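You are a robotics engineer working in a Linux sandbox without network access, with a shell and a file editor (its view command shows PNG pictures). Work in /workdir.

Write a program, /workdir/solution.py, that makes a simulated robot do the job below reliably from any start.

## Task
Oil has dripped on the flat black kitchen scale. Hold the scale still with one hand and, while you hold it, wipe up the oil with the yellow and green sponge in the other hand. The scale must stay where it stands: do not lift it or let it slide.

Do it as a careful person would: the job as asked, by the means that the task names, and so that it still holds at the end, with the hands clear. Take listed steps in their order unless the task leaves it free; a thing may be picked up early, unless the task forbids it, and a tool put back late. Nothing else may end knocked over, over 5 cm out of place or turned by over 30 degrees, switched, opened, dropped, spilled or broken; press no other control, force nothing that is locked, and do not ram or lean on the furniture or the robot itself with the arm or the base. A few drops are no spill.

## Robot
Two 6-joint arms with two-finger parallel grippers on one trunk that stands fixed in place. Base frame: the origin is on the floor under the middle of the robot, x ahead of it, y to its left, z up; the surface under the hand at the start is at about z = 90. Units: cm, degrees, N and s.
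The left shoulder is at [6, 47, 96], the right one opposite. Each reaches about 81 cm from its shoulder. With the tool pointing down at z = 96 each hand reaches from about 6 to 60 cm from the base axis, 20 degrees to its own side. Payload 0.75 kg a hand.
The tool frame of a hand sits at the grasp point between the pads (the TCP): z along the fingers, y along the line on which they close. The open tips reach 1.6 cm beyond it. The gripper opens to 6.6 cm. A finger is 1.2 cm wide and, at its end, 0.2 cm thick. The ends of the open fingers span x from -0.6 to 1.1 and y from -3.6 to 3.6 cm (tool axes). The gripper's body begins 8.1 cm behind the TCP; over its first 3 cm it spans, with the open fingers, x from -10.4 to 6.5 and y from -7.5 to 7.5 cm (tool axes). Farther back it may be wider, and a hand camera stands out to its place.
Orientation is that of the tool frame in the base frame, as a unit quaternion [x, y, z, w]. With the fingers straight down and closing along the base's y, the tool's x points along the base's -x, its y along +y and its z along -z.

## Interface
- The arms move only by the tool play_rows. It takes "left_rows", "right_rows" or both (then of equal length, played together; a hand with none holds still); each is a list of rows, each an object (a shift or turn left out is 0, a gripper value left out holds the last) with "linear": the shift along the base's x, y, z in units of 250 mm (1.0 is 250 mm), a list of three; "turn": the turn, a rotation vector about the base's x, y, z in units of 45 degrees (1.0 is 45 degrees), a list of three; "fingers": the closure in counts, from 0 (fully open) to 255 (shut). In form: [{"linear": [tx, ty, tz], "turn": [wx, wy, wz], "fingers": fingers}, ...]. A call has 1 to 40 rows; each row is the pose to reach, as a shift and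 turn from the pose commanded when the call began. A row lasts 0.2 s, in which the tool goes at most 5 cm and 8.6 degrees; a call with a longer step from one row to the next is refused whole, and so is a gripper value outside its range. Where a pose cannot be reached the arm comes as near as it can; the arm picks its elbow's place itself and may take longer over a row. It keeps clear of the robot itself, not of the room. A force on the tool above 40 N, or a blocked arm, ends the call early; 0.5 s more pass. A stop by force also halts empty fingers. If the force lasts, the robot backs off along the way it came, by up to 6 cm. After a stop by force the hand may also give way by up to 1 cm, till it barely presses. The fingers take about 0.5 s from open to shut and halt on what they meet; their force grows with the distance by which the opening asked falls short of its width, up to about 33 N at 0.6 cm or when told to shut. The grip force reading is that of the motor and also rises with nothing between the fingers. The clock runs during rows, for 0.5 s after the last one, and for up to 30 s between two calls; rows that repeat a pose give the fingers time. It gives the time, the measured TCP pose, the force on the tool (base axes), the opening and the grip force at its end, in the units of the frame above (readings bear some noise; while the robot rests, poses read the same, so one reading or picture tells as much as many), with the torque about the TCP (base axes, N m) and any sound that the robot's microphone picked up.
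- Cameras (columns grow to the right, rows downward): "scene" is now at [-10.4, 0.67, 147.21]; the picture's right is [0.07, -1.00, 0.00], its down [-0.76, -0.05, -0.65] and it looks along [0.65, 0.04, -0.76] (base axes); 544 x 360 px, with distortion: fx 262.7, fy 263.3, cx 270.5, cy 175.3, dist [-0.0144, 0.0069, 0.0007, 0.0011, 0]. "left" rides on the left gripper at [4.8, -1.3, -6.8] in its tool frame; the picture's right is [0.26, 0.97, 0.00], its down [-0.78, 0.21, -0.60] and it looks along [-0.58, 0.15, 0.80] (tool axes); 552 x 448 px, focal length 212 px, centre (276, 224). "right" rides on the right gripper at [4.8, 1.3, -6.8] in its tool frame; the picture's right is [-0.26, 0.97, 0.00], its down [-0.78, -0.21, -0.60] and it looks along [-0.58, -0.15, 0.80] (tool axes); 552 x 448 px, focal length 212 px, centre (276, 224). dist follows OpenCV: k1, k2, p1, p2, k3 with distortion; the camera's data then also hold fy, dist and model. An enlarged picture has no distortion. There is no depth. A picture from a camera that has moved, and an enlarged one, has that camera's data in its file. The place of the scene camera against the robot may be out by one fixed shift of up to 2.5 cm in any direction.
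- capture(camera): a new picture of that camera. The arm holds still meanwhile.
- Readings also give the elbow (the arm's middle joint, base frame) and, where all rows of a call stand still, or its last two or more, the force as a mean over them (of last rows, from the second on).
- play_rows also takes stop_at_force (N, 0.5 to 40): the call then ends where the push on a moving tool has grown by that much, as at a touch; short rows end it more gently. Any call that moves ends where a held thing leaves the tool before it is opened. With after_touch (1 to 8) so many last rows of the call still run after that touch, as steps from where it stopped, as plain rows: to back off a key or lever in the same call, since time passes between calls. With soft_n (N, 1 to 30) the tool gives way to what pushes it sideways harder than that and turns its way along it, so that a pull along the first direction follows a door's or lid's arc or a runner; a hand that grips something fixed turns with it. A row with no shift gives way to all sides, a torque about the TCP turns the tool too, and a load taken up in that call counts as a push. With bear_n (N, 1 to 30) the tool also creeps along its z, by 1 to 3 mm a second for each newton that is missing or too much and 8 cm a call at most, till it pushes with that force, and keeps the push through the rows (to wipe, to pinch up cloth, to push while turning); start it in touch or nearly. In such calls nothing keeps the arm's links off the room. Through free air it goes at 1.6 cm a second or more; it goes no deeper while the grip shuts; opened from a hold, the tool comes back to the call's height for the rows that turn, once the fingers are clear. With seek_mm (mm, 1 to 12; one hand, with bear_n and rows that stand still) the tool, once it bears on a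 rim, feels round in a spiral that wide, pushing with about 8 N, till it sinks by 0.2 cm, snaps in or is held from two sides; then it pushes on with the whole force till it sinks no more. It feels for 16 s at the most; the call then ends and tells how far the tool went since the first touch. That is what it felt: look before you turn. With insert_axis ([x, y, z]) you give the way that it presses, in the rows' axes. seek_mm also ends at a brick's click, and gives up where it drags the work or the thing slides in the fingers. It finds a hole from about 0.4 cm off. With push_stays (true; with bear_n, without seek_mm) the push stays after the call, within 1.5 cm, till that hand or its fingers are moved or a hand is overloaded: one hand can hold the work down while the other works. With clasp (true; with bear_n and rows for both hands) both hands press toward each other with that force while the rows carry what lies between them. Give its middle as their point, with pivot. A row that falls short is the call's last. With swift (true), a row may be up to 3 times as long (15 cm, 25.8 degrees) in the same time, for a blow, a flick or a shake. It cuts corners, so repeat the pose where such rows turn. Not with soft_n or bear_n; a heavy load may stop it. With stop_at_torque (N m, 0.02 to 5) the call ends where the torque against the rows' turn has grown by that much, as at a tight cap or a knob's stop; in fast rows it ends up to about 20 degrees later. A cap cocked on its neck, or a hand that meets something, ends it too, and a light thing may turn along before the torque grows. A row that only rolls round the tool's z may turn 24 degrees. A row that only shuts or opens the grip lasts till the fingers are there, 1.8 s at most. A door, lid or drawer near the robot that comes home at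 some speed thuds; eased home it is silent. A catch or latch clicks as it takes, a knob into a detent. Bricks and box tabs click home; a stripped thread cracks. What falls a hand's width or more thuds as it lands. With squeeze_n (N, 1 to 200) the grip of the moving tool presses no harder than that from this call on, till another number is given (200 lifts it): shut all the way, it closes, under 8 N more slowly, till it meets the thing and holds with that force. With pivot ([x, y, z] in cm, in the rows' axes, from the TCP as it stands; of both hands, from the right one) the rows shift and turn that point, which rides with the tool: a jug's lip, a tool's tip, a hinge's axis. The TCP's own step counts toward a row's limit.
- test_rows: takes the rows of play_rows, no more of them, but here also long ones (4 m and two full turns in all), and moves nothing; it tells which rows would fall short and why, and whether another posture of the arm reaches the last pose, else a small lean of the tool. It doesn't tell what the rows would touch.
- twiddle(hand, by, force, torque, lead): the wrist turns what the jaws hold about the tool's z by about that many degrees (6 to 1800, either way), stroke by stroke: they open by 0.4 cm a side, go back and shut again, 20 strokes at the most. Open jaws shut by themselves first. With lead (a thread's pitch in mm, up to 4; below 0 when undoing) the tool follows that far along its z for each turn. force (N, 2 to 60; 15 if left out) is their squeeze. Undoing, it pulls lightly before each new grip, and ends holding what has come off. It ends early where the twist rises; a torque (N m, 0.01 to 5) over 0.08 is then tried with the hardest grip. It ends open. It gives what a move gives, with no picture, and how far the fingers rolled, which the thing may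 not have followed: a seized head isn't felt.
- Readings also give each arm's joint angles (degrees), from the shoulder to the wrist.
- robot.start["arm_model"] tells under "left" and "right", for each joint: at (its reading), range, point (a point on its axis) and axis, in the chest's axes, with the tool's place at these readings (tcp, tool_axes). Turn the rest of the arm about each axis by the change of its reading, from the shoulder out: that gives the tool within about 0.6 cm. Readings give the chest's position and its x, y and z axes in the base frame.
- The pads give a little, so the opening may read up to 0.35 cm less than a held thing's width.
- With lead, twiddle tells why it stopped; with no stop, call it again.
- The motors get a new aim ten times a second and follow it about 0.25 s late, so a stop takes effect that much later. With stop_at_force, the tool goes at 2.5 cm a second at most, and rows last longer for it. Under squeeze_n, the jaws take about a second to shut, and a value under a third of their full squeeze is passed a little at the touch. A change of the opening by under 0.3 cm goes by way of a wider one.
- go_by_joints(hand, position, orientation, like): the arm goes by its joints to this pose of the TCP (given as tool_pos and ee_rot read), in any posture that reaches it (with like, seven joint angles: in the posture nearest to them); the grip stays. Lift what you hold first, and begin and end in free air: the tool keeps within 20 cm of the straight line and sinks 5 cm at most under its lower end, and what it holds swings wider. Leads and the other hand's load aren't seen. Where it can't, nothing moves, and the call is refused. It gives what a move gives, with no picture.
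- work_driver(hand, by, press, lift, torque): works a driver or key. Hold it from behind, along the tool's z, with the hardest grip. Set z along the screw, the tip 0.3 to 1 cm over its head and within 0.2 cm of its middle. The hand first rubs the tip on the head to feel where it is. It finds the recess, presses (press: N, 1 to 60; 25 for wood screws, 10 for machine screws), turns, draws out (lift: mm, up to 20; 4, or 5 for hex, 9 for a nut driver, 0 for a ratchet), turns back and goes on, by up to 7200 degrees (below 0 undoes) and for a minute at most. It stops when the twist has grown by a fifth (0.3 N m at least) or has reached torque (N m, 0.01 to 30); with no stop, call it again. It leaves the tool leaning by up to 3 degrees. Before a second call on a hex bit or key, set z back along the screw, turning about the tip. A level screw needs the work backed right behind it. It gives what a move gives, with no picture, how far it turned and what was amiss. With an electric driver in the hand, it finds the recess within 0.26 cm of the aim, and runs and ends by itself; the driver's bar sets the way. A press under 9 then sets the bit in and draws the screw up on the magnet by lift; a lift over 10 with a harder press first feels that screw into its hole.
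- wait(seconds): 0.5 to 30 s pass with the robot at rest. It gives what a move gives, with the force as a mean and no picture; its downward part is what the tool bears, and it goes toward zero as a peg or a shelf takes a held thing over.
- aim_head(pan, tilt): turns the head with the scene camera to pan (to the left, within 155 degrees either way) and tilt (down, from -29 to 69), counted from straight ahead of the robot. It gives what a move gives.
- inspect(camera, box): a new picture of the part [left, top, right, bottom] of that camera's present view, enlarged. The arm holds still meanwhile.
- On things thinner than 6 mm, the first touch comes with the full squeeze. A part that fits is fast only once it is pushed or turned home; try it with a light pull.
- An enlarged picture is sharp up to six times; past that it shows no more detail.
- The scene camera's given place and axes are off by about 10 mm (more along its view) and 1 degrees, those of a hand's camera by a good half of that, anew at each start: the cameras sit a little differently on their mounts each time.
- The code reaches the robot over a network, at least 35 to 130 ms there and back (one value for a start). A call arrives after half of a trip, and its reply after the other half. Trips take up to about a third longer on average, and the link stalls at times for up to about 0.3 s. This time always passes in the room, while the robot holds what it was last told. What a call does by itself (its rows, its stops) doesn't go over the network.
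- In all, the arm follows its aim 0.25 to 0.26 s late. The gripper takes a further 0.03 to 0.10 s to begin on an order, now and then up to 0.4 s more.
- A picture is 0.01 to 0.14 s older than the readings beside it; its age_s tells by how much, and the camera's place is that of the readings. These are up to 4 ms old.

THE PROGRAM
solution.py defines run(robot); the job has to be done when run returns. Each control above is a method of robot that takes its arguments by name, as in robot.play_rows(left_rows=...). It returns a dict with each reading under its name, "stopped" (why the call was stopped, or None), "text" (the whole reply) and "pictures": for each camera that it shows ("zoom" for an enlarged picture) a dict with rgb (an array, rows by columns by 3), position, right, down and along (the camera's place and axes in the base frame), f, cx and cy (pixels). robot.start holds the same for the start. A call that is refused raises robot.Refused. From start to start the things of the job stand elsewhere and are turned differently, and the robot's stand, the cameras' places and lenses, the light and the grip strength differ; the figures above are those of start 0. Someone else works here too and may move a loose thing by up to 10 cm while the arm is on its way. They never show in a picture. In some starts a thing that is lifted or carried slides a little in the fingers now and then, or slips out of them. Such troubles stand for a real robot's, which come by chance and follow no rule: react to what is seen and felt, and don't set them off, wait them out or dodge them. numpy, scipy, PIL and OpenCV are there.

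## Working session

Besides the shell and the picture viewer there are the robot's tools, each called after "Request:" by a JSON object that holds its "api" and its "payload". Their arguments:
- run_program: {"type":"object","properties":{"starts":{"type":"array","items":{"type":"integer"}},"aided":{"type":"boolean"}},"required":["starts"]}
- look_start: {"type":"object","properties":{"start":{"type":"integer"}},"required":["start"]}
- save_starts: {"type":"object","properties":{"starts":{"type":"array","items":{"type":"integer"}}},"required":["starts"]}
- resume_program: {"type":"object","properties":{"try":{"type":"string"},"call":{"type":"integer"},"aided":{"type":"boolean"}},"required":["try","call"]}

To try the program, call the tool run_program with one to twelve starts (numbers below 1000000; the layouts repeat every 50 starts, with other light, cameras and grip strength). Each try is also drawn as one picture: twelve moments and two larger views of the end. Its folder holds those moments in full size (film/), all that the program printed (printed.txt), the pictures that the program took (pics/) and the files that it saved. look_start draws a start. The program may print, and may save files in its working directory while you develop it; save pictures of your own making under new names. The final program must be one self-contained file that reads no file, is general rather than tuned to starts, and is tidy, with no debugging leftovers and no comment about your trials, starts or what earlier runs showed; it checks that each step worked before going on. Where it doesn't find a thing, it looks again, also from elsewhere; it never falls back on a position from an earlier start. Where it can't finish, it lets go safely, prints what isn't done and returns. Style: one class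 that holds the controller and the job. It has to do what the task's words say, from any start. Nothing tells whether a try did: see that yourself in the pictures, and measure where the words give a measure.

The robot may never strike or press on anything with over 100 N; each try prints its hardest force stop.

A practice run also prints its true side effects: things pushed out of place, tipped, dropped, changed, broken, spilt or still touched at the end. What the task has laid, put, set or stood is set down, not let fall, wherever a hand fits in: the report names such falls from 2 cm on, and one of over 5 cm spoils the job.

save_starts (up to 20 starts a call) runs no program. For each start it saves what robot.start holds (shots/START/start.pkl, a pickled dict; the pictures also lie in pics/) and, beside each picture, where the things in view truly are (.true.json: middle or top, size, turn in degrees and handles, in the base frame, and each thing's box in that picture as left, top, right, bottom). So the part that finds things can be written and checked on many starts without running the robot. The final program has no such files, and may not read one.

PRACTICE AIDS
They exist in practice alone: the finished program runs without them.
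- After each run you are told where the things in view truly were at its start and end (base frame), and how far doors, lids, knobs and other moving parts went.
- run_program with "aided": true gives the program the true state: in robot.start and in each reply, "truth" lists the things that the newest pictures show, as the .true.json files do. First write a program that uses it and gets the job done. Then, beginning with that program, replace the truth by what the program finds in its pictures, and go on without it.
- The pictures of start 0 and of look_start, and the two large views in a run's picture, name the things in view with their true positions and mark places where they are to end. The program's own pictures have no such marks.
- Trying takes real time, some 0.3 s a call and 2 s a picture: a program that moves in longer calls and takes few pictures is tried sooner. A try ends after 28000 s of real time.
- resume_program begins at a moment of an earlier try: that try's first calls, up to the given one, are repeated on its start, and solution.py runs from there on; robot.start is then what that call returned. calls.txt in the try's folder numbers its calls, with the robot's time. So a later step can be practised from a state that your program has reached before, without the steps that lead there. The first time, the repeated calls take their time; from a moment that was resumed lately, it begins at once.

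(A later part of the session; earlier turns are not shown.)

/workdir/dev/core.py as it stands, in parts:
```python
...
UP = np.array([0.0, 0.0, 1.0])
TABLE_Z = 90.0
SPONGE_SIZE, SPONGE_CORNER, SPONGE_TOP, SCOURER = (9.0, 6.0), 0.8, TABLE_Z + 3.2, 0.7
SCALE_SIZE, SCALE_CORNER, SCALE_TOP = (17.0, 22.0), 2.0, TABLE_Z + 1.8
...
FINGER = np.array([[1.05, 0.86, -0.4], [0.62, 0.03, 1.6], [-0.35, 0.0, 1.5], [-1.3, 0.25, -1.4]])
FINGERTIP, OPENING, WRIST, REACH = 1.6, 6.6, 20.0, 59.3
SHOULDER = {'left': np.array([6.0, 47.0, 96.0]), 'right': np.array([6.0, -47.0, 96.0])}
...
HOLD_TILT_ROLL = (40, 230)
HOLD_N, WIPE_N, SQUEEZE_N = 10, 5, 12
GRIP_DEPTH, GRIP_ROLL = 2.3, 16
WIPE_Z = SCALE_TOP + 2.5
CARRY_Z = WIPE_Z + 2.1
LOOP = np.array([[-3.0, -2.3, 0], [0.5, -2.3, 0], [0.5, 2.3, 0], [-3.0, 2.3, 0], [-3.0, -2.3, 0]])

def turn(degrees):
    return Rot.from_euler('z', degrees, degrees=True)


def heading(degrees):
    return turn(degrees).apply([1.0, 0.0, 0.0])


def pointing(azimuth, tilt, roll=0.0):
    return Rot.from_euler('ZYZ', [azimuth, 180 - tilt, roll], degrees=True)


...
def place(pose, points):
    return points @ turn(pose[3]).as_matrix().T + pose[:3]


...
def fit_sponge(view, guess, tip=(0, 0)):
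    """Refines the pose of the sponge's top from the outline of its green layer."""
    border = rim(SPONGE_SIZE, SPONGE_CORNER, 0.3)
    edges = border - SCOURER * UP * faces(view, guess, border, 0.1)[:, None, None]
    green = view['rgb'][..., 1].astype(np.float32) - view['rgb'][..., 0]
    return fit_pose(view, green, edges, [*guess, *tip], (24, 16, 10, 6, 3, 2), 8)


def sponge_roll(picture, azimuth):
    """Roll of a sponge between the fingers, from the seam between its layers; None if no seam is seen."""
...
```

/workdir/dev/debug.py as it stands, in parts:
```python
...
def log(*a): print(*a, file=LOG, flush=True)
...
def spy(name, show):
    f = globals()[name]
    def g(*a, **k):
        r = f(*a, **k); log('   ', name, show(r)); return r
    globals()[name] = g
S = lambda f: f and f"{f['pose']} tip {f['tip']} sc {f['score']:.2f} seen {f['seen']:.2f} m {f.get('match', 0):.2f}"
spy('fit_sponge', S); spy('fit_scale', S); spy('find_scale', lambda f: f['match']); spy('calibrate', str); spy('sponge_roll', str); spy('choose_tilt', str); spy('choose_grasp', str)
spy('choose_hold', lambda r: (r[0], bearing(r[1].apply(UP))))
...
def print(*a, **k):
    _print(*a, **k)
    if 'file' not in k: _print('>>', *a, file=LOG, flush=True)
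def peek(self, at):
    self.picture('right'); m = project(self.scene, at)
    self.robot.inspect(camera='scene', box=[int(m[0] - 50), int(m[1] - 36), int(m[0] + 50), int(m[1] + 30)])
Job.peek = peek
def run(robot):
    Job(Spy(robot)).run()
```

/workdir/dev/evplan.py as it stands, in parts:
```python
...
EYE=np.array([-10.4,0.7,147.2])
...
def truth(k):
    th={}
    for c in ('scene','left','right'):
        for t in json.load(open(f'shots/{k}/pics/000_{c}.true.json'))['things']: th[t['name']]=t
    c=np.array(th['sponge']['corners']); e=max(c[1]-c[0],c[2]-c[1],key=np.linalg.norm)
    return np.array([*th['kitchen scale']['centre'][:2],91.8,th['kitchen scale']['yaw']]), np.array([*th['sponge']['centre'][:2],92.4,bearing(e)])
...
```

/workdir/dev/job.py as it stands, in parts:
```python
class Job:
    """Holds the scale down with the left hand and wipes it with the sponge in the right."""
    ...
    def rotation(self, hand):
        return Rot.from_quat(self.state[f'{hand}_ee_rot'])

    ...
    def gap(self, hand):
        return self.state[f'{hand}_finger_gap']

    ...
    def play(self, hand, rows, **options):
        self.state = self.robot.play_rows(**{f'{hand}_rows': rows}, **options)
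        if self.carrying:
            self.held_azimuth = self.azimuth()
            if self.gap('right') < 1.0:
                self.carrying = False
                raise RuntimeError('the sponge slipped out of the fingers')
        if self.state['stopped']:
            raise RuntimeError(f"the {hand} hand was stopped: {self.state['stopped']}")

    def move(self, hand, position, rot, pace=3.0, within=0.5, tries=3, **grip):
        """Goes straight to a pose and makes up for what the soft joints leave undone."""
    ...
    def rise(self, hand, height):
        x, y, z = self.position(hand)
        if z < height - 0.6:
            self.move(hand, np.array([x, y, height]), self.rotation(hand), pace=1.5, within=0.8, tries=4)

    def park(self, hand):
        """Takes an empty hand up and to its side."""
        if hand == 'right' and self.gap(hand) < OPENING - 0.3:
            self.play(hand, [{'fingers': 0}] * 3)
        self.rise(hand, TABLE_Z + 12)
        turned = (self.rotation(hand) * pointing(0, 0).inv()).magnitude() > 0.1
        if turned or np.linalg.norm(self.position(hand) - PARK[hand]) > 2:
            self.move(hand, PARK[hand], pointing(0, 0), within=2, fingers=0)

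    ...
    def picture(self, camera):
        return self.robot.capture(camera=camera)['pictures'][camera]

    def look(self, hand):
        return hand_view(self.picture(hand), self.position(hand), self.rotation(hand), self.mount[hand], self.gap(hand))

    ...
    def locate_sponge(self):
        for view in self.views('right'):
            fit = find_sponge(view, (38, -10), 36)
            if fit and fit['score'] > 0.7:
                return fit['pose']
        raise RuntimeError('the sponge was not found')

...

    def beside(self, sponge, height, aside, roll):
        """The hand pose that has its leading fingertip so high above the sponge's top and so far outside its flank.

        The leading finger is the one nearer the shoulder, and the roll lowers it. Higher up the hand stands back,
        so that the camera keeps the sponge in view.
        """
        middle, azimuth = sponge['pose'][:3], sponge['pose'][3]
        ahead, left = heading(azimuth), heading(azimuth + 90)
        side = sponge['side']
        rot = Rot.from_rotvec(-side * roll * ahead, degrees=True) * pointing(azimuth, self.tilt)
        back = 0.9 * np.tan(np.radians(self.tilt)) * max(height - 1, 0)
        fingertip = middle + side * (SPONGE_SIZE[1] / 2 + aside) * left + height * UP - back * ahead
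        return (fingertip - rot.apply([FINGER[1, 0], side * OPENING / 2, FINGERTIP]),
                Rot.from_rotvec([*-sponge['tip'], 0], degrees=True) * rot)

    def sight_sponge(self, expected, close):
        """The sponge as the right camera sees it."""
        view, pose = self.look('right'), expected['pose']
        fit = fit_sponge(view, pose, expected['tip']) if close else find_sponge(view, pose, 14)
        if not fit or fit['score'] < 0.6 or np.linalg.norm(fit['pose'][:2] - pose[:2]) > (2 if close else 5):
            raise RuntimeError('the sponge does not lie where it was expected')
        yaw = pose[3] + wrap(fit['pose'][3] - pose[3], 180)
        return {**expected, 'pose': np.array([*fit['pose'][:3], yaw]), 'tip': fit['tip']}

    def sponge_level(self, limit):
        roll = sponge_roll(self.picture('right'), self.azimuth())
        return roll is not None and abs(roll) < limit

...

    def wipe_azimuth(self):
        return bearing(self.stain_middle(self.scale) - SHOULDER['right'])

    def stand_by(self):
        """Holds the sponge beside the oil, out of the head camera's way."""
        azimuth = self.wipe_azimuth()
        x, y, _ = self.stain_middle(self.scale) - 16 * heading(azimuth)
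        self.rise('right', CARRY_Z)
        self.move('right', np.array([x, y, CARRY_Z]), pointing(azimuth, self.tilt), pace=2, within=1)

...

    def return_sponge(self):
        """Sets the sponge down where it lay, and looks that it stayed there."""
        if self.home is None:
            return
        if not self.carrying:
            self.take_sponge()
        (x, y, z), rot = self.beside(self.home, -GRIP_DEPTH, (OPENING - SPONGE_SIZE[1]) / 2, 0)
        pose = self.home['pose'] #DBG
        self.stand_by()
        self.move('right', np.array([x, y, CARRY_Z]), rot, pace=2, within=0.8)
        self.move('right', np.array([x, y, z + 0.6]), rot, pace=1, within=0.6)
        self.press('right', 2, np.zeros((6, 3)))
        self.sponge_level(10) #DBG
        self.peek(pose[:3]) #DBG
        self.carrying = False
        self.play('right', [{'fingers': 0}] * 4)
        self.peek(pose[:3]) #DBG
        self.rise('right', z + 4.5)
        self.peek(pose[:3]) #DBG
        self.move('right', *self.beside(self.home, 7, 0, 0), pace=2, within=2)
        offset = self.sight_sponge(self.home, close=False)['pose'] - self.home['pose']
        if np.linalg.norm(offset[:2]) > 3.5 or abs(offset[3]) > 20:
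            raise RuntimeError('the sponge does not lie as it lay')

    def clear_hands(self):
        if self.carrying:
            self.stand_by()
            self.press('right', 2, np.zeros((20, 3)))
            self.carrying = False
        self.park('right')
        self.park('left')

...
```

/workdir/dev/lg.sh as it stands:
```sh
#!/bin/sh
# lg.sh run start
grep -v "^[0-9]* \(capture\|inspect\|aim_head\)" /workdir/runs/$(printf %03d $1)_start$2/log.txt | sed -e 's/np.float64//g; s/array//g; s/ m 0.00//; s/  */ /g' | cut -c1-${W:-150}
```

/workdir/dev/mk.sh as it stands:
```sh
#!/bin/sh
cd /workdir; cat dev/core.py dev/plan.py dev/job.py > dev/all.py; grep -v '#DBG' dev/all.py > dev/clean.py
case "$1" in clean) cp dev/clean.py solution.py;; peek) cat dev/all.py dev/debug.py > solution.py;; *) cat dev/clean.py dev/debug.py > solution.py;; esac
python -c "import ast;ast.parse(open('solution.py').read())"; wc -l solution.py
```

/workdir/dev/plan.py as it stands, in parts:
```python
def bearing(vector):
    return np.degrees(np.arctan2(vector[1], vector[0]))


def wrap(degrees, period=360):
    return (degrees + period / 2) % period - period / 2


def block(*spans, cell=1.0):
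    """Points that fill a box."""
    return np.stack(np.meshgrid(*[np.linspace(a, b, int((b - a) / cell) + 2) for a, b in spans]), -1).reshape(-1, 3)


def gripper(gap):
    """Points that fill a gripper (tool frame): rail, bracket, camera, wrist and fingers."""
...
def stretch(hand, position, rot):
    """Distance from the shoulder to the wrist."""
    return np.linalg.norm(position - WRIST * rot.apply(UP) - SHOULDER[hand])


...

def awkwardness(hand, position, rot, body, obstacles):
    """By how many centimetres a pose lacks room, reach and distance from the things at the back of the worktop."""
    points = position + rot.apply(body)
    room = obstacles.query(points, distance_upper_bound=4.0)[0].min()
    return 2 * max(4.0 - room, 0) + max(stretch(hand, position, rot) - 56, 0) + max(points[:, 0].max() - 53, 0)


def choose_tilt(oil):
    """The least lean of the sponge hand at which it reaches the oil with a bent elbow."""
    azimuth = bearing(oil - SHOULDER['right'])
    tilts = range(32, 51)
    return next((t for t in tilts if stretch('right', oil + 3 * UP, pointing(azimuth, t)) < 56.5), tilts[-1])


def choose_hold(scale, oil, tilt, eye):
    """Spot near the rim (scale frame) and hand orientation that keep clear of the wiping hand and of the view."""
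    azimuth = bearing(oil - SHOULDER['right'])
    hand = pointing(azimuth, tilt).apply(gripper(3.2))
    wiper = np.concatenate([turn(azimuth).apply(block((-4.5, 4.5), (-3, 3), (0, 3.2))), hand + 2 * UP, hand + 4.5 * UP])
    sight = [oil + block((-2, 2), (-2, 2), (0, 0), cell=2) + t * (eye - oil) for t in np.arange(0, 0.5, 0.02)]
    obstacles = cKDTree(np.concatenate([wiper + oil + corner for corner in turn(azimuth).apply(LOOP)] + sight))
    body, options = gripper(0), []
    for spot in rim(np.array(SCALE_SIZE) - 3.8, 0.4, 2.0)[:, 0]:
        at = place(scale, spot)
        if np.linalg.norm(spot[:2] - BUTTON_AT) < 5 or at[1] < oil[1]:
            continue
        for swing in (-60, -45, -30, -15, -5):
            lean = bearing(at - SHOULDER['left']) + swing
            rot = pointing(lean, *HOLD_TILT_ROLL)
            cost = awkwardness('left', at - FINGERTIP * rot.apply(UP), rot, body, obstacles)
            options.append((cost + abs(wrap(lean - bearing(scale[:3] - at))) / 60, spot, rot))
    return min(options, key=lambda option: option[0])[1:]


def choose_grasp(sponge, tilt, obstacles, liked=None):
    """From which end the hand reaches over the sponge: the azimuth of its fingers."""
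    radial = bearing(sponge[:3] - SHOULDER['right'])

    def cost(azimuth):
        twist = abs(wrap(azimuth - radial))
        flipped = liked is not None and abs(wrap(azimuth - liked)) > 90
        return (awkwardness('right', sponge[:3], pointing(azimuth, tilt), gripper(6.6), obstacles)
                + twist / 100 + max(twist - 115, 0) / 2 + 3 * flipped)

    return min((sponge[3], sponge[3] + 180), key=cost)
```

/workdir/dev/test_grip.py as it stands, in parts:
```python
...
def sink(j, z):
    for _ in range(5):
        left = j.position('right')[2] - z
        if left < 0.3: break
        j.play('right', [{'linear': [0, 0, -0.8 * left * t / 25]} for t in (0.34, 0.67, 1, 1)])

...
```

```bash
cd /workdir; cp dev/job.py dev/job1.py; cp dev/plan.py dev/plan4.py; cp dev/core.py dev/core1.py
python - <<'E'
import re
c=open('dev/core.py').read()
c=c.replace("FINGERTIP, OPENING, WRIST, REACH = 1.6, 6.6, 20.0, 59.3","FINGERTIP, OPENING, WRIST, LINK, REACH = 1.6, 6.6, 20.0, 30.3, 59.3")
c=c.replace("HOLD_N, WIPE_N, SQUEEZE_N = 10, 5, 12\nGRIP_DEPTH, GRIP_ROLL = 2.3, 16\n","""HOLD_N, WIPE_N, SQUEEZE_N = 10, 5, 9
GRIP_DEPTH, GRIP_BACK, DIP = 2.4, 0.9, 30
HOVER = ((8, 1.5, 20), (4, 2.6, 20), (1.3, 2.6, 20))
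RUN_UP = ((0.2, 1.7, 20), (-0.6, 0.8, 20))
NUDGE = ((-0.6, -0.3, 18), (-0.7, -1.0, 11), (-0.9, -1.5, 3), (-1.2, -1.6, 0))
""")
c=c.replace("CARRY_Z = WIPE_Z + 2.1","CARRY_Z = WIPE_Z + 2.4")
c=c.replace("LOOP = np.array([[-3.0, -2.3, 0], [0.5, -2.3, 0], [0.5, 2.3, 0], [-3.0, 2.3, 0], [-3.0, -2.3, 0]])","LOOP = np.array([[-4.2, -2.3, 0], [-0.7, -2.3, 0], [-0.7, 2.3, 0], [-4.2, 2.3, 0], [-4.2, -2.3, 0]])")
open('dev/core.py','w').write(c)

p=open('dev/plan.py').read()
p=p.replace('''def awkwardness(''','''def wrist_bend(position, rot):
    """By how many degrees the right fingers point down from the line of the forearm."""
    arm = position - WRIST * rot.apply(UP) - SHOULDER['right']
    slope = np.arctan2(arm[2], np.hypot(*arm[:2])) - np.arccos(min(np.linalg.norm(arm) / (2 * LINK), 1))
    below = np.sin(slope) * heading(bearing(arm)) - np.cos(slope) * UP
    return np.degrees(np.arcsin(rot.apply(UP) @ below))


def beside(sponge, height, aside, roll):
    """The hand pose that has its leading fingertip so high above the sponge's top and so far outside its flank.

    The leading finger is the one nearer the shoulder, and the roll lowers it. Higher up the hand stands back,
    so that the camera keeps the sponge in view.
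    """
    middle, azimuth, side = sponge['pose'][:3], sponge['pose'][3], sponge['side']
    ahead, left = heading(azimuth), heading(azimuth + 90)
    rot = Rot.from_rotvec(-side * roll * ahead, degrees=True) * pointing(azimuth, sponge['tilt'])
    back = GRIP_BACK + 0.9 * np.tan(np.radians(sponge['tilt'])) * max(height - 1.3, 0)
    fingertip = middle + side * (SPONGE_SIZE[1] / 2 + aside) * left + height * UP - back * ahead
    return fingertip - rot.apply(leading_tip(side)), Rot.from_rotvec([*-sponge['tip'], 0], degrees=True) * rot


def leading_tip(side):
    return np.array([FINGER[1, 0], side * OPENING / 2, FINGERTIP])


def awkwardness(''')
p=p.replace("""    return next((t for t in tilts if stretch('right', oil + 3 * UP, pointing(azimuth, t)) < 56.5), tilts[-1])""",
"""    farthest = oil + LOOP[:, 0].max() * heading(azimuth) + 2.5 * UP
    return next((t for t in tilts if stretch('right', farthest, pointing(azimuth, t)) < REACH - 1.5), tilts[-1])""")
p=p.replace("wiper = np.concatenate([turn(azimuth).apply(block((-4.5, 4.5), (-3, 3), (0, 3.2))),","wiper = np.concatenate([turn(azimuth).apply(block((-3, 6), (-3, 3), (0, 3.2))),")
p=p[:p.index('def choose_grasp')]+'''def choose_grasp(pose, tilt, obstacles, liked=None):
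    """From which end the hand reaches over the sponge, which finger leads, and a lean that keeps the wrist bent."""
    radial = bearing(pose[:3] - SHOULDER['right'])

    def cost(azimuth):
        twist = abs(wrap(azimuth - radial))
        flipped = liked is not None and abs(wrap(azimuth - liked)) > 90
        return (awkwardness('right', pose[:3], pointing(azimuth, tilt), gripper(OPENING), obstacles)
                + twist / 100 + max(twist - 115, 0) / 2 + 3 * flipped)

    azimuth = min((pose[3], pose[3] + 180), key=cost)
    sponge = {'pose': np.array([*pose[:3], azimuth]), 'tip': np.zeros(2), 'tilt': tilt,
              'side': 1 if wrap(azimuth - radial) > 0 else -1}
    while min(wrist_bend(*beside(sponge, *way)) for way in (RUN_UP[0], (-GRIP_DEPTH, 0, 0))) < 8 < sponge['tilt']:
        sponge['tilt'] -= 1
    return sponge
'''
open('dev/plan.py','w').write(p)

j=open('dev/job.py').read()
a=j.index("    def beside(self"); b=j.index("    def sight_sponge")
j=j[:a]+j[b:]
a=j.index("    def sponge_level"); b=j.index("    def wipe_azimuth")
j=j[:a]+'''    def tip_height(self, sponge):
        """How high the leading fingertip is above the sponge's top."""
        rot = Rot.from_rotvec([*sponge['tip'], 0], degrees=True) * self.rotation('right')
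        return (self.position('right') + rot.apply(leading_tip(sponge['side'])) - sponge['pose'][:3])[2]

    def edge_in(self, sponge, ways):
        """Takes the leading fingertip along in short steps, never upward: that would tip the sponge."""
        for height, aside, roll in ways:
            height = min(height, self.tip_height(sponge))
            self.move('right', *beside(sponge, height, aside, roll), pace=0.3, tries=1)
            self.tip_log(sponge) #DBG

    def take_sponge(self):
        """Pinches the sponge across its width and lifts it a little.

        The fingers open barely wider than the sponge, so one comes down beside it first and nudges it along,
        which leaves all the room to the other. The slanting run-up takes the slack out of the joints.
        """
        self.park('right')
        pose = self.locate_sponge()
        pose[2] = SPONGE_TOP
        scale = place(self.scale, block(*[(-side / 2, side / 2) for side in SCALE_SIZE], (0, 0)))
        sponge = choose_grasp(pose, self.tilt, cKDTree(np.concatenate([scale, self.left_body])), self.held_azimuth)
        for k, way in enumerate(HOVER):
            self.move('right', *beside(sponge, *way), pace=1.2 if k else 3, within=0.6 if k else 1.5, tries=2)
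            sponge = self.sight_sponge(sponge, close=k > 0)
        self.home = self.home or sponge
        self.tip_log(sponge) #DBG
        self.edge_in(sponge, RUN_UP)
        self.sink(self.position('right')[2] - self.tip_height(sponge) + RUN_UP[-1][0])
        self.tip_log(sponge) #DBG
        self.edge_in(sponge, NUDGE)
        self.sink(beside(sponge, -GRIP_DEPTH - 0.15, 0, 0)[0][2])
        self.tip_log(sponge) #DBG
        self.peek(pose[:3]) #DBG
        self.play('right', [{'fingers': 255}] * 3, squeeze_n=SQUEEZE_N)
        if self.gap('right') < EMPTY_GAP:
            raise RuntimeError('the fingers closed on nothing')
        self.carrying = True
        self.rise('right', CARRY_Z)
        roll = sponge_roll(self.picture('right'), self.azimuth())
        if roll is None or abs(roll) > 12 or not 2.5 < self.gap('right') < 5.8:
            self.set_down(sponge)
            raise RuntimeError('the sponge did not sit well in the fingers')

    def set_down(self, sponge):
        """Stands the sponge on its front edge and opens: it sinks back flat, clear of the fingers that it clings to."""
        azimuth = sponge['pose'][3]
        position, rot = beside(sponge, -GRIP_DEPTH, (OPENING - SPONGE_SIZE[1]) / 2, 0)
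        self.move('right', np.array([*position[:2], CARRY_Z]), rot, pace=2, within=1.5)
        edge = sponge['pose'][:3] + SPONGE_SIZE[0] / 2 * heading(azimuth) - (SPONGE_TOP - TABLE_Z) * UP
        dip = Rot.from_rotvec(DIP * heading(azimuth + 90), degrees=True)
        position, rot = edge + dip.apply(position - edge), dip * rot
        self.move('right', position + 2.2 * UP, rot, pace=2, within=1)
        self.move('right', position + 0.3 * UP, rot, pace=0.8, tries=1)
        self.sink(position[2])
        self.peek(edge) #DBG
        self.carrying = False
        for _ in range(3):
            self.play('right', [{'fingers': 0}] * 4)
            if fit_sponge(self.look('right'), sponge['pose'], sponge['tip'])['score'] > 0.6:
                break
            self.play('right', [{'fingers': 255}] * 3)
        self.play('right', [{'fingers': 0}] * 2)
        self.rise('right', position[2] + 4)

'''+j[b:]
a=j.index("    def return_sponge"); b=j.index("    def clear_hands")
j=j[:a]+'''    def return_sponge(self):
        """Sets the sponge down where it lay, a little off the worktop's edge and the things at its back."""
        if self.home is None:
            return
        if not self.carrying:
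            self.take_sponge()
        pose = self.home['pose']
        goal = {**self.home, 'pose': pose + [np.clip(np.clip(pose[0], 31, 42) - pose[0], -3, 3), 0, 0, 0]}
        self.stand_by()
        self.set_down(goal)
        offset = self.sight_sponge(goal, close=False)['pose'] - pose
        if np.linalg.norm(offset[:2]) > 4.5 or abs(offset[3]) > 25:
            raise RuntimeError('the sponge does not lie as it lay')

'''+j[b:]
j=j.replace("""            if self.gap('right') < 1.0:
""","""            if self.gap('right') < EMPTY_GAP:
""")
j=j.replace('''    def park(self, hand):''','''    def sink(self, height):
        """Lowers the right hand to a height without passing it."""
        for _ in range(5):
            excess = self.position('right')[2] - height
            if excess < 0.3:
                return
            self.play('right', [{'linear': [0, 0, -0.8 * excess * t / 25]} for t in (1 / 3, 2 / 3, 1, 1)])

    def park(self, hand):''')
open('dev/job.py','w').write(j)
c=open('dev/core.py').read()
c=c.replace("GRIP_DEPTH, GRIP_BACK, DIP = 2.4, 0.9, 30","GRIP_DEPTH, GRIP_BACK, DIP, EMPTY_GAP = 2.4, 0.9, 30, 0.35")
open('dev/core.py','w').write(c)
d=open('dev/debug.py').read()
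d=d.replace("spy('choose_grasp', str)","spy('choose_grasp', lambda s: (s['pose'], s['tilt'], s['side'], round(wrap(s['pose'][3] - bearing(s['pose'][:3] - SHOULDER['right'])))))")
d=d.replace("Job.peek = peek","""Job.peek = peek
def tip_log(j, sponge):
    side = sponge['side']; rot = j.rotation('right'); out = []
    for s in (side, -side):
        tip = j.position('right') + Rot.from_rotvec([*sponge['tip'], 0], degrees=True).apply(rot.apply(leading_tip(s)))
        out.append(turn(-sponge['pose'][3]).apply(tip - sponge['pose'][:3]) * [1, side, 1] - [0, 3, 0])
    log('      tip', out[0], 'B z', out[1][2].round(2), 'J', j.state['right_joint angles'][4:6])
Job.tip_log = tip_log""")
open('dev/debug.py','w').write(d)
E
cat > dev/evpan.py <<'E'
exec(open('dev/evplan.py').read().split("if __name__")[0])
def pan(sc):
    dx=5*(sc[0]>47.5); dy=min((0,-5,-10),key=lambda d:abs(sc[1]-10-d))
    h=np.linspace([66.4,-25.8,100.5],[55.9,-10.2,101.8],40)
    body=np.array([[72+8.7*np.cos(a),-33.9+8.7*np.sin(a),z] for a in np.linspace(0,6.3,60) for z in range(90,103,2)])
    return cKDTree(np.r_[h,body]+[dx,dy,0])
G=gripper(6.6)
for k in range(40):
    sc,sp=truth(k); oil=place(sc,np.array([0,2.3,0])); t=choose_tilt(oil)
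    spot,R=choose_hold(sc,oil,t,EYE); at=place(sc,spot); P=at-1.6*R.apply(UP)+R.apply(gripper(0))
    ob=cKDTree(np.concatenate([place(sc,block((-8.5,8.5),(-11,11),(0,0))),P]))
    sp[2]=93.2; s=choose_grasp(sp,t,ob); T=pan(sc); az=s['pose'][3]
    poses=[beside(s,*w) for w in (HOVER[0],HOVER[2],(-2.3,-1.6,0))]
    p,r=poses[-1]; poses.append((p+4*UP,r))
    g={**s,'pose':s['pose']+[np.clip(np.clip(sp[0],31,42)-sp[0],-3,3),0,0,0]}
    p,r=beside(g,-2.3,.3,0); nose=g['pose'][:3]-3.2*UP+4.5*heading(az); dip=Rot.from_rotvec(DIP*heading(az+90),degrees=True)
    poses.append((nose+dip.apply(p-nose),dip*r)); poses.append((poses[-1][0]+4*UP,dip*r))
    cl=np.array([T.query(p+r.apply(G))[0].min()-1.1 for p,r in poses]); st=[stretch('right',p,r) for p,r in poses]
    room=min(ob.query(p+r.apply(G))[0].min() for p,r in poses)
    azo=bearing(oil-SHOULDER['right']); H=pointing(azo,t).apply(gripper(4))
    clw=min(cKDTree(P).query(np.r_[H+z*UP,turn(azo).apply(block((-3,6),(-3,3),(0,3.2)))]+oil+c)[0].min() for c in turn(azo).apply(LOOP) for z in (2,4.5))
    if cl.min()<5 or max(st)>57 or s['tilt']!=t or room<4 or clw<3: print(k,sp[:2],t,s['tilt'],f'az {wrap(az):.0f} tw {wrap(az-bearing(sp[:3]-SHOULDER["right"])):.0f} pan {cl} st {min(st):.0f}-{max(st):.0f} room {room:.1f} wipe {clw:.1f}')
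E
python dev/evpan.py; dev/mk.sh peek
```

```text
0 [47.  -7.9] 39 39 az 101 tw 57 pan [ 5.7  5.  -0.9 -0.6  2.9  4.4] st 45-58 room 7.5 wipe 4.6
1 [42.6 -6.5] 39 39 az -12 tw -60 pan [17.6 13.3 11.8 13.7  4.5  7.7] st 44-58 room 1.0 wipe 4.6
2 [ 46.9 -18.8] 32 32 az -7 tw -42 pan [11.6  8.8  5.4  8.4  2.   5.7] st 39-53 room 2.9 wipe 1.5
5 [ 44.9 -11.5] 33 33 az -56 tw -99 pan [11.1  9.4  6.2  5.8  4.9  6.2] st 51-60 room 2.9 wipe 5.0
6 [ 33.4 -15.6] 32 32 az -11 tw -60 pan [24.8 21.6 17.8 19.1  9.8 11.3] st 33-48 room 3.9 wipe 2.7
7 [ 41.4 -10.7] 32 32 az 3 tw -43 pan [16.8 12.4 11.4 13.2  3.6  6.5] st 40-56 room 1.1 wipe 4.6
13 [46.7 -8.6] 43 43 az 52 tw 9 pan [11.1  8.1  6.2  5.6  4.8  5.4] st 41-55 room 4.7 wipe 3.5
14 [ 29.5 -15.4] 40 40 az 25 tw -28 pan [30.1 24.9 24.7 25.7 14.5 16. ] st 28-44 room 10.6 wipe 2.8
15 [ 46.9 -13.2] 32 32 az 4 tw -35 pan [11.4  8.8  6.   8.9  1.5  5.4] st 42-56 room 2.2 wipe 3.4
16 [ 45.8 -24.6] 32 32 az -58 tw -87 pan [9.7 8.8 3.8 3.3 5.  6. ] st 42-52 room 3.0 wipe 4.0
17 [ 39.9 -27.4] 32 32 az 23 tw -7 pan [22.4 16.9 15.3 16.8  7.5  9.4] st 31-46 room 17.9 wipe 2.2
19 [ 27.7 -19.4] 32 32 az 135 tw 84 pan [21.1 21.7 14.4 14.6 17.3 18. ] st 32-44 room 8.3 wipe 2.5
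20 [ 34.  -26.9] 32 32 az 88 tw 52 pan [24.4 23.1 17.7 17.9 15.5 16.4] st 27-42 room 18.5 wipe 2.6
21 [ 40.1 -33.3] 32 32 az 67 tw 45 pan [21.6 19.2 14.7 15.2  9.  10.6] st 28-43 room 17.2 wipe 3.0
23 [ 42.4 -19.8] 47 47 az -10 tw -46 pan [24.6 19.9 18.6 18.  13.2 15.1] st 32-47 room 15.0 wipe 1.8
24 [ 44.9 -10. ] 32 32 az 101 tw 57 pan [ 7.1  6.8 -0.6 -0.4  6.5  7.9] st 44-57 room 4.7 wipe 4.6
25 [ 45.8 -23.9] 32 32 az 55 tw 25 pan [15.1 12.4  8.4 10.5  4.1  6.8] st 36-49 room 15.3 wipe 4.4
26 [ 39.  -25.5] 32 32 az 62 tw 29 pan [18.5 16.4 11.9 13.4  9.3 10.6] st 30-46 room 11.2 wipe 2.9
29 [ 27.2 -22.3] 32 32 az 79 tw 30 pan [27.3 26.6 20.1 20.3 16.6 17.4] st 25-42 room 8.8 wipe 2.2
32 [ 45. -22.] 40 40 az -54 tw -87 pan [17.7 17.  10.2 10.5 13.7 14.6] st 43-52 room 10.6 wipe 2.9
35 [ 41.7 -15.2] 35 35 az 86 tw 44 pan [14.8 13.3  8.2  8.2  6.1  7.2] st 37-52 room 14.1 wipe 2.6
777 solution.py
```

Request:
{"api": "run_program", "payload": {"starts": [5,16,11,1,32,13], "aided": true}}

```text
start 5: the program ran to its end; ended at 102 s after 75 calls; force stops 0; side effects: none; picture: runs/018_start5/film.png
truly, at the start (base frame, cm): sponge middle [44.9, -11.5, 91.6]; kitchen scale middle [41.3, 9.6, 90.9], turned -107.0 degrees; kitchen scale tare button middle [31.5, 6.9, 91.9], slid to -0.0 (shut 0.0, open 0.2); jug of lye solution middle [64.0, 35.0, 97.2], turned 110.0 degrees
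truly, at the end (base frame, cm): sponge middle [42.6, -13.1, 91.6]; kitchen scale middle [41.4, 9.5, 90.9], turned -108.0 degrees; kitchen scale tare button middle [31.5, 6.9, 91.9], slid to -0.0 (shut 0.0, open 0.2); splash goggles middle [56.6, 54.1, 91.9], turned -87.0 degrees; jug of lye solution middle [64.0, 35.0, 97.2], turned 110.0 degrees; cordless stick blender middle [67.5, -33.5, 108.5], turned -90.0 degrees
truly, parts that move: kitchen scale tare button slides from 0 (shut) to 2 (open) mm: -0 at the start, -0 to -0 on the way, -0 at the end
Done: wiping up the oil.
Done: putting the sponge back.
Done: taking the hands away.

start 16: the program ran to its end; ended at 137 s after 97 calls; force stops 0; side effects: none; picture: runs/018_start16/film.png
truly, at the start (base frame, cm): sponge middle [45.8, -24.6, 91.6]; kitchen scale middle [43.1, -1.0, 90.9], turned -150.0 degrees; kitchen scale tare button middle [34.0, 3.7, 91.9], slid to -0.0 (shut 0.0, open 0.2); cordless stick blender middle [67.5, -43.5, 108.5], turned -90.0 degrees; jug of lye solution middle [64.0, 25.0, 97.2], turned 110.0 degrees; saucepan of soap batter middle [68.5, -36.4, 96.3], turned -90.0 degrees
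truly, at the end (base frame, cm): sponge middle [44.2, -24.4, 91.6]; kitchen scale middle [43.1, -1.1, 90.9], turned -151.0 degrees; splash goggles middle [56.6, 44.1, 91.9], turned -87.0 degrees; kitchen scale tare button middle [34.1, 3.7, 91.9], slid to -0.0 (shut 0.0, open 0.2); cordless stick blender middle [67.5, -43.5, 108.5], turned -90.0 degrees; jug of lye solution middle [64.0, 25.0, 97.2], turned 110.0 degrees; lid middle [68.0, 49.0, 113.3], turned -70.0 degrees; bottle of olive oil middle [68.0, 49.0, 101.9], turned -70.0 degrees
truly, parts that move: kitchen scale tare button slides from 0 (shut) to 2 (open) mm: -0 at the start, -0 to -0 on the way, -0 at the end; induction plate heat dial turns from 210 (shut) to 0 (open) degrees: 210 at the start, 210 to 210 on the way, 210 at the end
Setback: the sponge slipped out of the fingers.
Done: wiping up the oil.
Done: putting the sponge back.
Done: taking the hands away.

start 11: the program ran to its end; ended at 96 s after 67 calls; force stops 0; side effects: none; picture: runs/018_start11/film.png
truly, at the start (base frame, cm): sponge middle [33.8, -22.9, 91.6]; kitchen scale middle [42.0, 11.1, 90.9], turned -6.0 degrees; kitchen scale tare button middle [46.5, 2.0, 91.9], slid to -0.0 (shut 0.0, open 0.2)
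truly, at the end (base frame, cm): sponge middle [35.1, -22.4, 91.6]; kitchen scale middle [42.1, 11.0, 90.9], turned -6.0 degrees; splash goggles middle [56.6, 54.1, 91.9], turned -87.0 degrees; jug of lye solution middle [64.0, 35.0, 97.2], turned 110.0 degrees; cordless stick blender middle [67.5, -33.5, 108.5], turned -90.0 degrees
truly, parts that move: kitchen scale tare button slides from 0 (shut) to 2 (open) mm: -0 at the start, -0 to -0 on the way, -0 at the end
Done: wiping up the oil.
Done: putting the sponge back.
Done: taking the hands away.

start 1: the program ran to its end; ended at 221 s after 176 calls; force stops 0; side effects: none; picture: runs/018_start1/film.png
truly, at the start (base frame, cm): sponge middle [42.6, -6.5, 91.6]; kitchen scale middle [43.0, 10.0, 90.9], turned -90.0 degrees; kitchen scale tare button middle [34.4, 4.5, 91.9], slid to -0.0 (shut 0.0, open 0.2); jug of lye solution middle [64.0, 35.0, 97.2], turned 110.0 degrees; splash goggles middle [56.6, 54.1, 91.9], turned -87.0 degrees
truly, at the end (base frame, cm): sponge middle [42.6, -6.5, 91.6]; kitchen scale middle [43.3, 9.8, 90.9], turned -90.0 degrees; kitchen scale tare button middle [34.7, 4.3, 91.9], slid to -0.0 (shut 0.0, open 0.2); splash goggles middle [56.6, 54.1, 91.9], turned -87.0 degrees; jug of lye solution middle [64.0, 35.0, 97.2], turned 110.0 degrees; cordless stick blender middle [67.5, -33.5, 108.5], turned -90.0 degrees
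truly, parts that move: kitchen scale tare button slides from 0 (shut) to 2 (open) mm: -0 at the start, -0 to -0 on the way, -0 at the end
Setback: the sponge did not sit well in the fingers.
Setback: the sponge did not sit well in the fingers.
Setback: the sponge did not sit well in the fingers.
Done: wiping up the oil.
Done: putting the sponge back.
Done: taking the hands away.

start 32: the program ran to its end; ended at 183 s after 144 calls; force stops 0; side effects: none; picture: runs/018_start32/film.png
truly, at the start (base frame, cm): sponge middle [45.0, -22.0, 91.6]; kitchen scale middle [48.5, 10.0, 90.9], turned 99.0 degrees; kitchen scale tare button middle [56.2, 16.7, 91.9], slid to -0.0 (shut 0.0, open 0.2); probe thermometer middle [63.0, -87.1, 90.9], turned -90.0 degrees
truly, at the end (base frame, cm): sponge middle [42.9, -21.9, 91.6]; kitchen scale middle [48.7, 9.9, 90.9], turned 99.0 degrees; splash goggles middle [61.6, 54.1, 91.9], turned -87.0 degrees; jug of lye solution middle [69.0, 35.0, 97.2], turned 110.0 degrees; cordless stick blender middle [72.5, -33.5, 108.5], turned -90.0 degrees
truly, parts that move: kitchen scale tare button slides from 0 (shut) to 2 (open) mm: -0 at the start, -0 to -0 on the way, -0 at the end
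Setback: the sponge did not sit well in the fingers.
Setback: the sponge did not sit well in the fingers.
Done: wiping up the oil.
Done: putting the sponge back.
Done: taking the hands away.

start 13: the program ran to its end; ended at 91 s after 67 calls; force stops 0; side effects: none; picture: runs/018_start13/film.png
truly, at the start (base frame, cm): sponge middle [46.7, -8.6, 91.6]; kitchen scale middle [43.9, 10.1, 90.9], turned 2.0 degrees; probe thermometer middle [58.0, -87.1, 90.9], turned -90.0 degrees; jug of lye solution middle [64.0, 35.0, 97.2], turned 110.0 degrees; spatula with a wooden handle middle [73.5, -68.5, 90.6], turned -178.0 degrees
truly, at the end (base frame, cm): sponge middle [43.9, -8.1, 91.6]; kitchen scale middle [44.0, 10.0, 90.9], turned 2.0 degrees; jug of lye solution middle [64.0, 35.0, 97.2], turned 110.0 degrees; splash goggles middle [56.6, 54.1, 91.9], turned -87.0 degrees; cordless stick blender middle [67.5, -33.5, 108.5], turned -90.0 degrees; kitchen scale tare button middle [49.8, 1.6, 91.9], slid to -0.0 (shut 0.0, open 0.2); saucepan of soap batter middle [68.5, -26.5, 96.3], turned -90.0 degrees
truly, parts that move: kitchen scale tare button slides from 0 (shut) to 2 (open) mm: -0 at the start, -0 to -0 on the way, -0 at the end
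Done: wiping up the oil.
Done: putting the sponge back.
Done: taking the hands away.
```

```bash
cd /workdir; ls runs | tail -7; W=140 dev/lg.sh 18 1 | grep -v "fit_scale\|calibrate\|find_scale" | sed -n 8,100p | sed 's/move<edge_in<take_sponge/edge/; s/<take_sponge//; s/F \[[^]]*\] //'
```

```text
017_start7
018_start1
018_start11
018_start13
018_start16
018_start32
018_start5
10 11.5 move<hold_scale l [33.69 17.67 98.76] st 32.9 gap 6.6 0.2 - 
12 13.1 hold_scale l [33.72 17.76 98.62] st 32.8 gap 0.0 25.0 - 
13 14.7 move<hold_scale l [33.89 17.9 93.93] st 30.4 gap 0.0 25.2 - 
14 18.0 press<hold_scale l [34.07 17.78 93.02] st 29.9 gap 0.0 24.6 H 
 choose_tilt 42
 fit_sponge [ 43.51 -7.89 94.46 166.93] tip [-0. -0.] sc 1.00 seen 1.00
 choose_grasp (([ 43.51, -7.89, 93.2 , 346.93]), 42, -1, -59)
17 22.3 move r [ 35.76 -8.6 103.42] st 45.1 gap 6.6 0.0 H 
 fit_sponge [ 42.02 -6.16 94.47 167.8 ] tip [-2.76 -0.01] sc 0.99 seen 0.99
19 23.8 move r [ 37.9 -8.15 101.71] st 44.5 gap 6.6 0.1 H 
20 24.7 move r [ 37.78 -8.34 101.06] st 44.2 gap 6.6 0.1 H 
 fit_sponge [ 42.02 -6.15 94.24 347.83] tip [-2.86 0.1 ] sc 1.00 seen 0.97
22 26.3 move r [39.97 -8.86 98.33] st 43.6 gap 6.6 0.1 H 
 fit_sponge [ 42.03 -6.11 93.96 347.9 ] tip [-2.83 0.44] sc 1.00 seen 0.86
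 tip [-0.86 2.67 1.72] B z 3.99 J [-50.1, 45.4]
24 28.6 edge r [40.16 -8.29 96.31] st 43.6 gap 6.6 0.0 H 
 tip [-0.76 2.12 -0.24] B z 1.9 J [-52.6, 44.6]
25 30.3 edge r [40.28 -6.96 96.03] st 44.4 gap 6.6 0.0 H 
 tip [-0.91 0.75 -0.57] B z 1.69 J [-53.3, 44.5]
 tip [-0.91 0.75 -0.57] B z 1.69 J [-53.3, 44.5]
26 31.9 edge r [40.5 -5.75 95.94] st 45.9 gap 6.6 0.0 H 
 T sponge [42.7, -6.2, 91.6] top 93.2 yaw -13
 tip [-0.95 -0.41 -0.58] B z 1.49 J [-51.3, 47.3]
27 33.5 edge r [40.83 -4.94 95.42] st 48.4 gap 6.6 0.0 H 
 T sponge [43.0, -5.8, 91.6] top 93.2 yaw -16
 tip [-0.81 -0.98 -0.77] B z 0.53 J [-47.0, 54.4]
28 35.0 edge r [40.89 -4.04 94.83] st 51.1 gap 6.6 0.0 H 
 T sponge [43.1, -5.3, 91.6] top 93.2 yaw -20
 tip [-0.94 -1.58 -0.91] B z -0.56 J [-44.5, 63.8]
29 36.2 edge r [40.9 -3.92 94.31] st 51.8 gap 6.6 0.1 H 
 T sponge [43.1, -5.2, 91.6] top 93.2 yaw -19
 tip [-0.94 -1.61 -1.25] B z -1.26 J [-44.1, 66.3]
30 37.5 sink r [40.96 -3.87 93.81] st 51.6 gap 6.6 0.1 H 
 T sponge [43.2, -5.2, 91.6] top 93.3 yaw -20
31 38.9 sink r [41.02 -3.85 93.26] st 51.5 gap 6.6 0.0 H 
 T sponge [43.2, -5.2, 91.7] top 93.5 yaw -20
 tip [-0.82 -1.71 -2.31] B z -2.3 J [-45.1, 64.8]
34 41.9 take_sponge r [40.99 -3.88 93.19] st 51.5 gap 4.73 5.5 H 
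 T sponge [43.2, -5.2, 91.7] top 93.4 yaw -18
35 43.3 move<rise r [40.93 -3.92 94.58] st 52.4 gap 4.31 5.4 H 
 T sponge [43.0, -5.2, 92.4] top 94.7 yaw -20
36 44.4 move<rise r [41.01 -3.8 96.05] st 52.6 gap 4.18 5.6 H 
 T sponge [43.1, -5.1, 93.8] top 96.2 yaw -17
 sponge_roll 12.531029331225852
38 45.6 move<set_down r [40.46 -5.42 97.32] st 51.0 gap 4.18 5.7 H 
 T sponge [42.6, -6.7, 95.1] top 97.5 yaw -17
39 47.4 move<set_down r [42.46 -6.53 99.73] st 56.3 gap 4.18 5.5 H 
 T sponge [43.2, -7.1, 96.9] top 101.1 yaw -21
40 48.3 move<set_down r [42.58 -6.35 98.04] st 56.5 gap 4.18 5.8 H 
 T sponge [43.3, -7.0, 95.2] top 99.4 yaw -21
41 49.9 move<set_down r [42.6 -6.08 96.38] st 55.9 gap 4.18 5.4 H 
 T sponge [43.4, -6.8, 93.8] top 97.7 yaw -21
42 51.3 sink<set_down r [42.54 -6.02 95.9 ] st 55.8 gap 4.18 5.6 H 
 T sponge [43.4, -6.7, 93.4] top 97.2 yaw -20
45 53.0 set_down r [42.54 -6.03 95.87] st 55.8 gap 6.58 0.1 H 
 T sponge [43.9, -5.9, 91.6] top 93.2 yaw -28
 fit_sponge [ 43.71 -5.55 93.79 329.72] tip [-0.36 1.79] sc 1.00 seen 0.88
47 54.1 set_down r [42.55 -6.04 95.85] st 55.8 gap 6.58 0.0 H 
48 55.4 move<rise<set_down r [42.52 -6.13 99.48] st 57.1 gap 6.58 0.1 H 
>> Setback: the sponge did not sit well in the fingers.
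49 56.6 move<rise<park r [ 42.56 -6.12 102.17] st 58.2 gap 6.58 0.0 H 
50 59.9 move<park r [ 28.65 -39.79 110.25] st 41.8 gap 6.58 0.0 H 
 fit_sponge [ 45.39 -7.35 93.96 151.28] tip [-0. -0.] sc 1.00 seen 1.00
 choose_grasp (([ 45.39, -7.35, 93.2 , 331.28]), 42, -1, -74)
53 64.4 move r [ 37.68 -6. 103.6 ] st 51.3 gap 6.58 0.0 H 
 fit_sponge [ 43.44 -5.44 94.46 151.49] tip [-2.91 0.94] sc 1.00 seen 0.91
55 65.8 move r [ 38.7 -6.15 100.71] st 49.6 gap 6.58 0.1 H 
 fit_sponge [ 43.36 -5.37 94.27 331.55] tip [-2.83 1.11] sc 0.99 seen 1.00
57 67.2 move r [40.53 -7.36 98.57] st 48.3 gap 6.58 0.0 H 
 fit_sponge [ 43.4 -5.38 94.04 331.7 ] tip [-2.75 1.23] sc 1.00 seen 0.86
 tip [-0.99 2.64 1.87] B z 4.18 J [-49.8, 62.1]
59 69.5 edge r [40.99 -6.85 97.09] st 48.5 gap 6.58 0.0 H 
 tip [-0.81 1.99 0.42] B z 2.67 J [-50.4, 61.1]
60 71.4 edge r [41.61 -5.88 95.87] st 49.3 gap 6.58 0.0 H 
 tip [-0.73 0.84 -0.8 ] B z 1.45 J [-50.9, 61.0]
 tip [-0.73 0.84 -0.8 ] B z 1.45 J [-50.9, 61.0]
61 73.2 edge r [42.16 -4.56 95.81] st 50.9 gap 6.58 0.1 H 
 T sponge [44.2, -5.6, 91.6] top 93.2 yaw -31
 tip [-0.85 -0.52 -0.8 ] B z 1.3 J [-49.1, 62.9]
62 74.5 edge r [42.38 -3.76 95.43] st 53.6 gap 6.58 0.0 H 
 T sponge [44.4, -5.2, 91.6] top 93.2 yaw -35
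 tip [-1.05 -1. -0.8 ] B z 0.43 J [-44.7, 71.5]
63 76.1 edge r [42.82 -3.09 94.9 ] st 56.3 gap 6.58 0.1 H 
 T sponge [44.7, -4.8, 91.6] top 93.2 yaw -38
 tip [-0.99 -1.53 -0.92] B z -0.56 J [-42.6, 81.1]
64 77.2 edge r [43.03 -2.94 94.5 ] st 57.2 gap 6.59 0.3 H 
 T sponge [44.8, -4.7, 91.6] top 93.2 yaw -36
 tip [-0.87 -1.67 -1.13] B z -1.15 J [-42.2, 84.5]
65 78.6 sink r [43.04 -2.87 93.88] st 57.1 gap 6.59 0.1 H 
 T sponge [44.8, -4.8, 91.6] top 93.3 yaw -38
66 79.9 sink r [43.06 -2.9 93.18] st 56.9 gap 6.6 0.3 H 
 T sponge [44.8, -4.8, 91.7] top 93.5 yaw -38
 tip [-0.86 -1.72 -2.47] B z -2.46 J [-42.3, 82.8]
```

```bash
cd /workdir; for s in 1 32 16 5 11 13; do echo "## $s"; grep -h "sponge_roll\|>>\|choose_grasp\|find_oil" runs/018_start$s/log.txt | sed 's/np.float64//g; s/array//g; s/  */ /g' | cut -c1-130; grep -B3 "sponge_roll" runs/018_start$s/log.txt | grep -o "gap [0-9.]*\|T sponge.*" | tr '\n' ';'; echo; done; cat dev/show.py; ls runs/018_start1/pics | head -40 | tr '\n' ' '
```

```text
## 1
 find_oil [(19.11, ([0.03, 2.29]), ([5.8, 4.9]))]
 choose_grasp (([ 43.51, -7.89, 93.2 , 346.93]), 42, -1, -59)
 sponge_roll 12.531029331225852
>> Setback: the sponge did not sit well in the fingers.
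 choose_grasp (([ 45.39, -7.35, 93.2 , 331.28]), 42, -1, -74)
 sponge_roll 12.73553493286019
>> Setback: the sponge did not sit well in the fingers.
 choose_grasp (([ 46.88, -7.4 , 93.2 , 315.37]), 42, -1, -89)
 sponge_roll -22.253465153649955
>> Setback: the sponge did not sit well in the fingers.
 choose_grasp (([ 47.83, -6.75, 93.2 , 324.35]), 42, -1, -80)
 sponge_roll 4.87669588741565
 find_oil [(17.65, ([-0.16, 2. ]), ([5.6, 4.6])), (1.54, ([ 6.85, -5.6 ]), ([1.2, 1.5]))]
 find_oil [(1.9, ([ 6.8, -5.5]), ([1.3, 1.7]))]
>> Done: wiping up the oil.
>> Done: putting the sponge back.
>> Done: taking the hands away.
gap 4.18;T sponge [43.1, -5.1, 93.8] top 96.2 yaw -17;gap 4.16;T sponge [44.8, -4.7, 94.1] top 96.5 yaw -35;gap 2.05;T sponge [45.7, -6.2, 92.9] top 95.9 yaw -47;gap 4.44;T sponge [46.7, -5.6, 95.2] top 96.9 yaw -36;
## 32
 find_oil [(18.47, ([0.13, 2.2 ]), ([5.5, 4.2]))]
 choose_grasp (([ 44.53, -20.53, 93.2 , 306.85]), 43, -1, -88)
 sponge_roll 15.355757525438904
>> Setback: the sponge did not sit well in the fingers.
 choose_grasp (([ 45.54, -20.53, 93.2 , 293.22]), 43, -1, -101)
 sponge_roll 13.021148521662326
>> Setback: the sponge did not sit well in the fingers.
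 choose_grasp (([ 45.7 , -21.25, 93.2 , 274.13]), 43, -1, -119)
 sponge_roll 6.627683408663273
 find_oil [(18.47, ([0.25, 2.36]), ([5.5, 4.2])), (0.74, ([-7.29, 6.69]), ([0.3, 2.5]))]
 find_oil []
>> Done: wiping up the oil.
>> Done: putting the sponge back.
>> Done: taking the hands away.
gap 3.8;T sponge [46.6, -21.3, 93.7] top 96.0 yaw -63;T sponge [47.7, -21.5, 93.5] top 95.8 yaw -77;T sponge [47.7, -21.5, 93.6] top 95.9 yaw -77;gap 4.05;T sponge [47.8, -22.8, 93.6] top 95.8 yaw 86;
## 16
 find_oil [(19.59, ([-0.23, 2.02]), ([4.3, 5.9]))]
 choose_grasp (([ 45.88, -23.81, 93.2 , 304.77]), 32, -1, -85)
 sponge_roll 4.837747973409819
 find_oil [(19.3, ([-0.26, 1.95]), ([4.2, 5.9]))]
>> Setback: the sponge slipped out of the fingers.
 choose_grasp (([42.33, -1.44, 93.2 , 35.9 ]), 32, -1, -16)
 sponge_roll -4.8565007538799705
 find_oil []
>> Done: wiping up the oil.
>> Done: putting the sponge back.
>> Done: taking the hands away.
gap 2.91;T sponge [47.8, -23.5, 91.9] top 94.0 yaw -64;gap 4.58;T sponge [42.9, -0.6, 96.0] top 97.7 yaw 33;
## 5
 find_oil [(18.54, ([-0.12, 2.07]), ([5.1, 5. ]))]
 choose_grasp (([ 44.04, -11.31, 93.2 , 303.4 ]), 39, -1, -100)
 sponge_roll 8.707203218654001
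 find_oil [(17.11, ([-0.22, 1.99]), ([4.9, 4.7])), (2.71, ([ 6.87, -3.74]), ([1.4, 3.3]))]
 find_oil [(3.78, ([ 6.91, -3.69]), ([1.1, 4.1]))]
>> Done: wiping up the oil.
>> Done: putting the sponge back.
>> Done: taking the hands away.
T sponge [45.7, -11.6, 95.6] top 97.4 yaw -63;T sponge [45.7, -11.6, 95.6] top 97.5 yaw -63;
## 11
 find_oil [(18.12, ([0.33, 2.19]), ([4.5, 5.5]))]
 choose_grasp (([ 32.7 , -22.24, 93.2 , 49.54]), 42, 1, 7)
 sponge_roll 3.4612222398675954
 find_oil [(16.81, ([0.27, 2.2 ]), ([4.3, 5.3])), (0.23, ([-6.92, -6.13]), ([1. , 0.2]))]
 find_oil [(0.44, ([-6.88, -6.03]), ([1. , 0.4]))]
>> Done: wiping up the oil.
>> Done: putting the sponge back.
>> Done: taking the hands away.
gap 3.83;T sponge [35.9, -24.0, 95.6] top 97.5 yaw 55;
## 13
 find_oil [(20.63, ([0.25, 2.17]), ([4.8, 5.3]))]
 choose_grasp (([ 46.88, -10.97, 93.2 , 51.24]), 40, 1, 10)
 sponge_roll 0.2368688212417851
 find_oil [(18.17, ([0.26, 2.22]), ([4.6, 5. ]))]
 find_oil []
>> Done: wiping up the oil.
>> Done: putting the sponge back.
>> Done: taking the hands away.
gap 3.72;T sponge [48.1, -9.1, 94.5] top 96.4 yaw 56;
# usage: show.py ncols run:cam:i,j,k ...   (i-th picture of that camera, 0 = first taken by anyone)
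import sys, glob
from PIL import Image, ImageDraw
n=int(sys.argv[1]); ims=[]
for a in sys.argv[2:]:
    run,cam,idx=a.split(':'); r,s=run.split('_'); fs=sorted(glob.glob(f'runs/{int(r):03d}_start{s}/pics/*_{cam}.png'))
    for f in (fs if idx=='*' else [fs[int(i)] for i in idx.split(',')]):
        im=Image.open(f).convert('RGB'); ImageDraw.Draw(im).text((4,4),run+' '+f.split('/')[-1],fill=(255,0,255)); ims.append(im)
w=max(i.width for i in ims); h=max(i.height for i in ims)
M=Image.new('RGB',(w*n,h*((len(ims)+n-1)//n)))
for k,i in enumerate(ims): M.paste(i,(w*(k%n),h*(k//n)))
if M.width>1700: M=M.resize((1700,M.height*1700//M.width),Image.LANCZOS)
M.save('dev/t.png')
000_left.json 000_left.png 000_right.json 000_right.png 000_scene.json 000_scene.png 002_left.json 002_left.png 004_right.json 004_right.png 007_scene.json 007_scene.png 008_zoom.json 008_zoom.png 010_left.json 010_left.png 013_left.json 013_left.png 019_scene.json 019_scene.png 021_right.json 021_right.png 025_right.json 025_right.png 027_right.json 027_right.png 038_right.json 038_right.png 039_zoom.json 039_zoom.png 044_right.json 044_right.png 051_right.json 051_right.png 052_zoom.json 052_zoom.png 055_right.json 055_right.png 062_scene.json 062_scene.png 
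```

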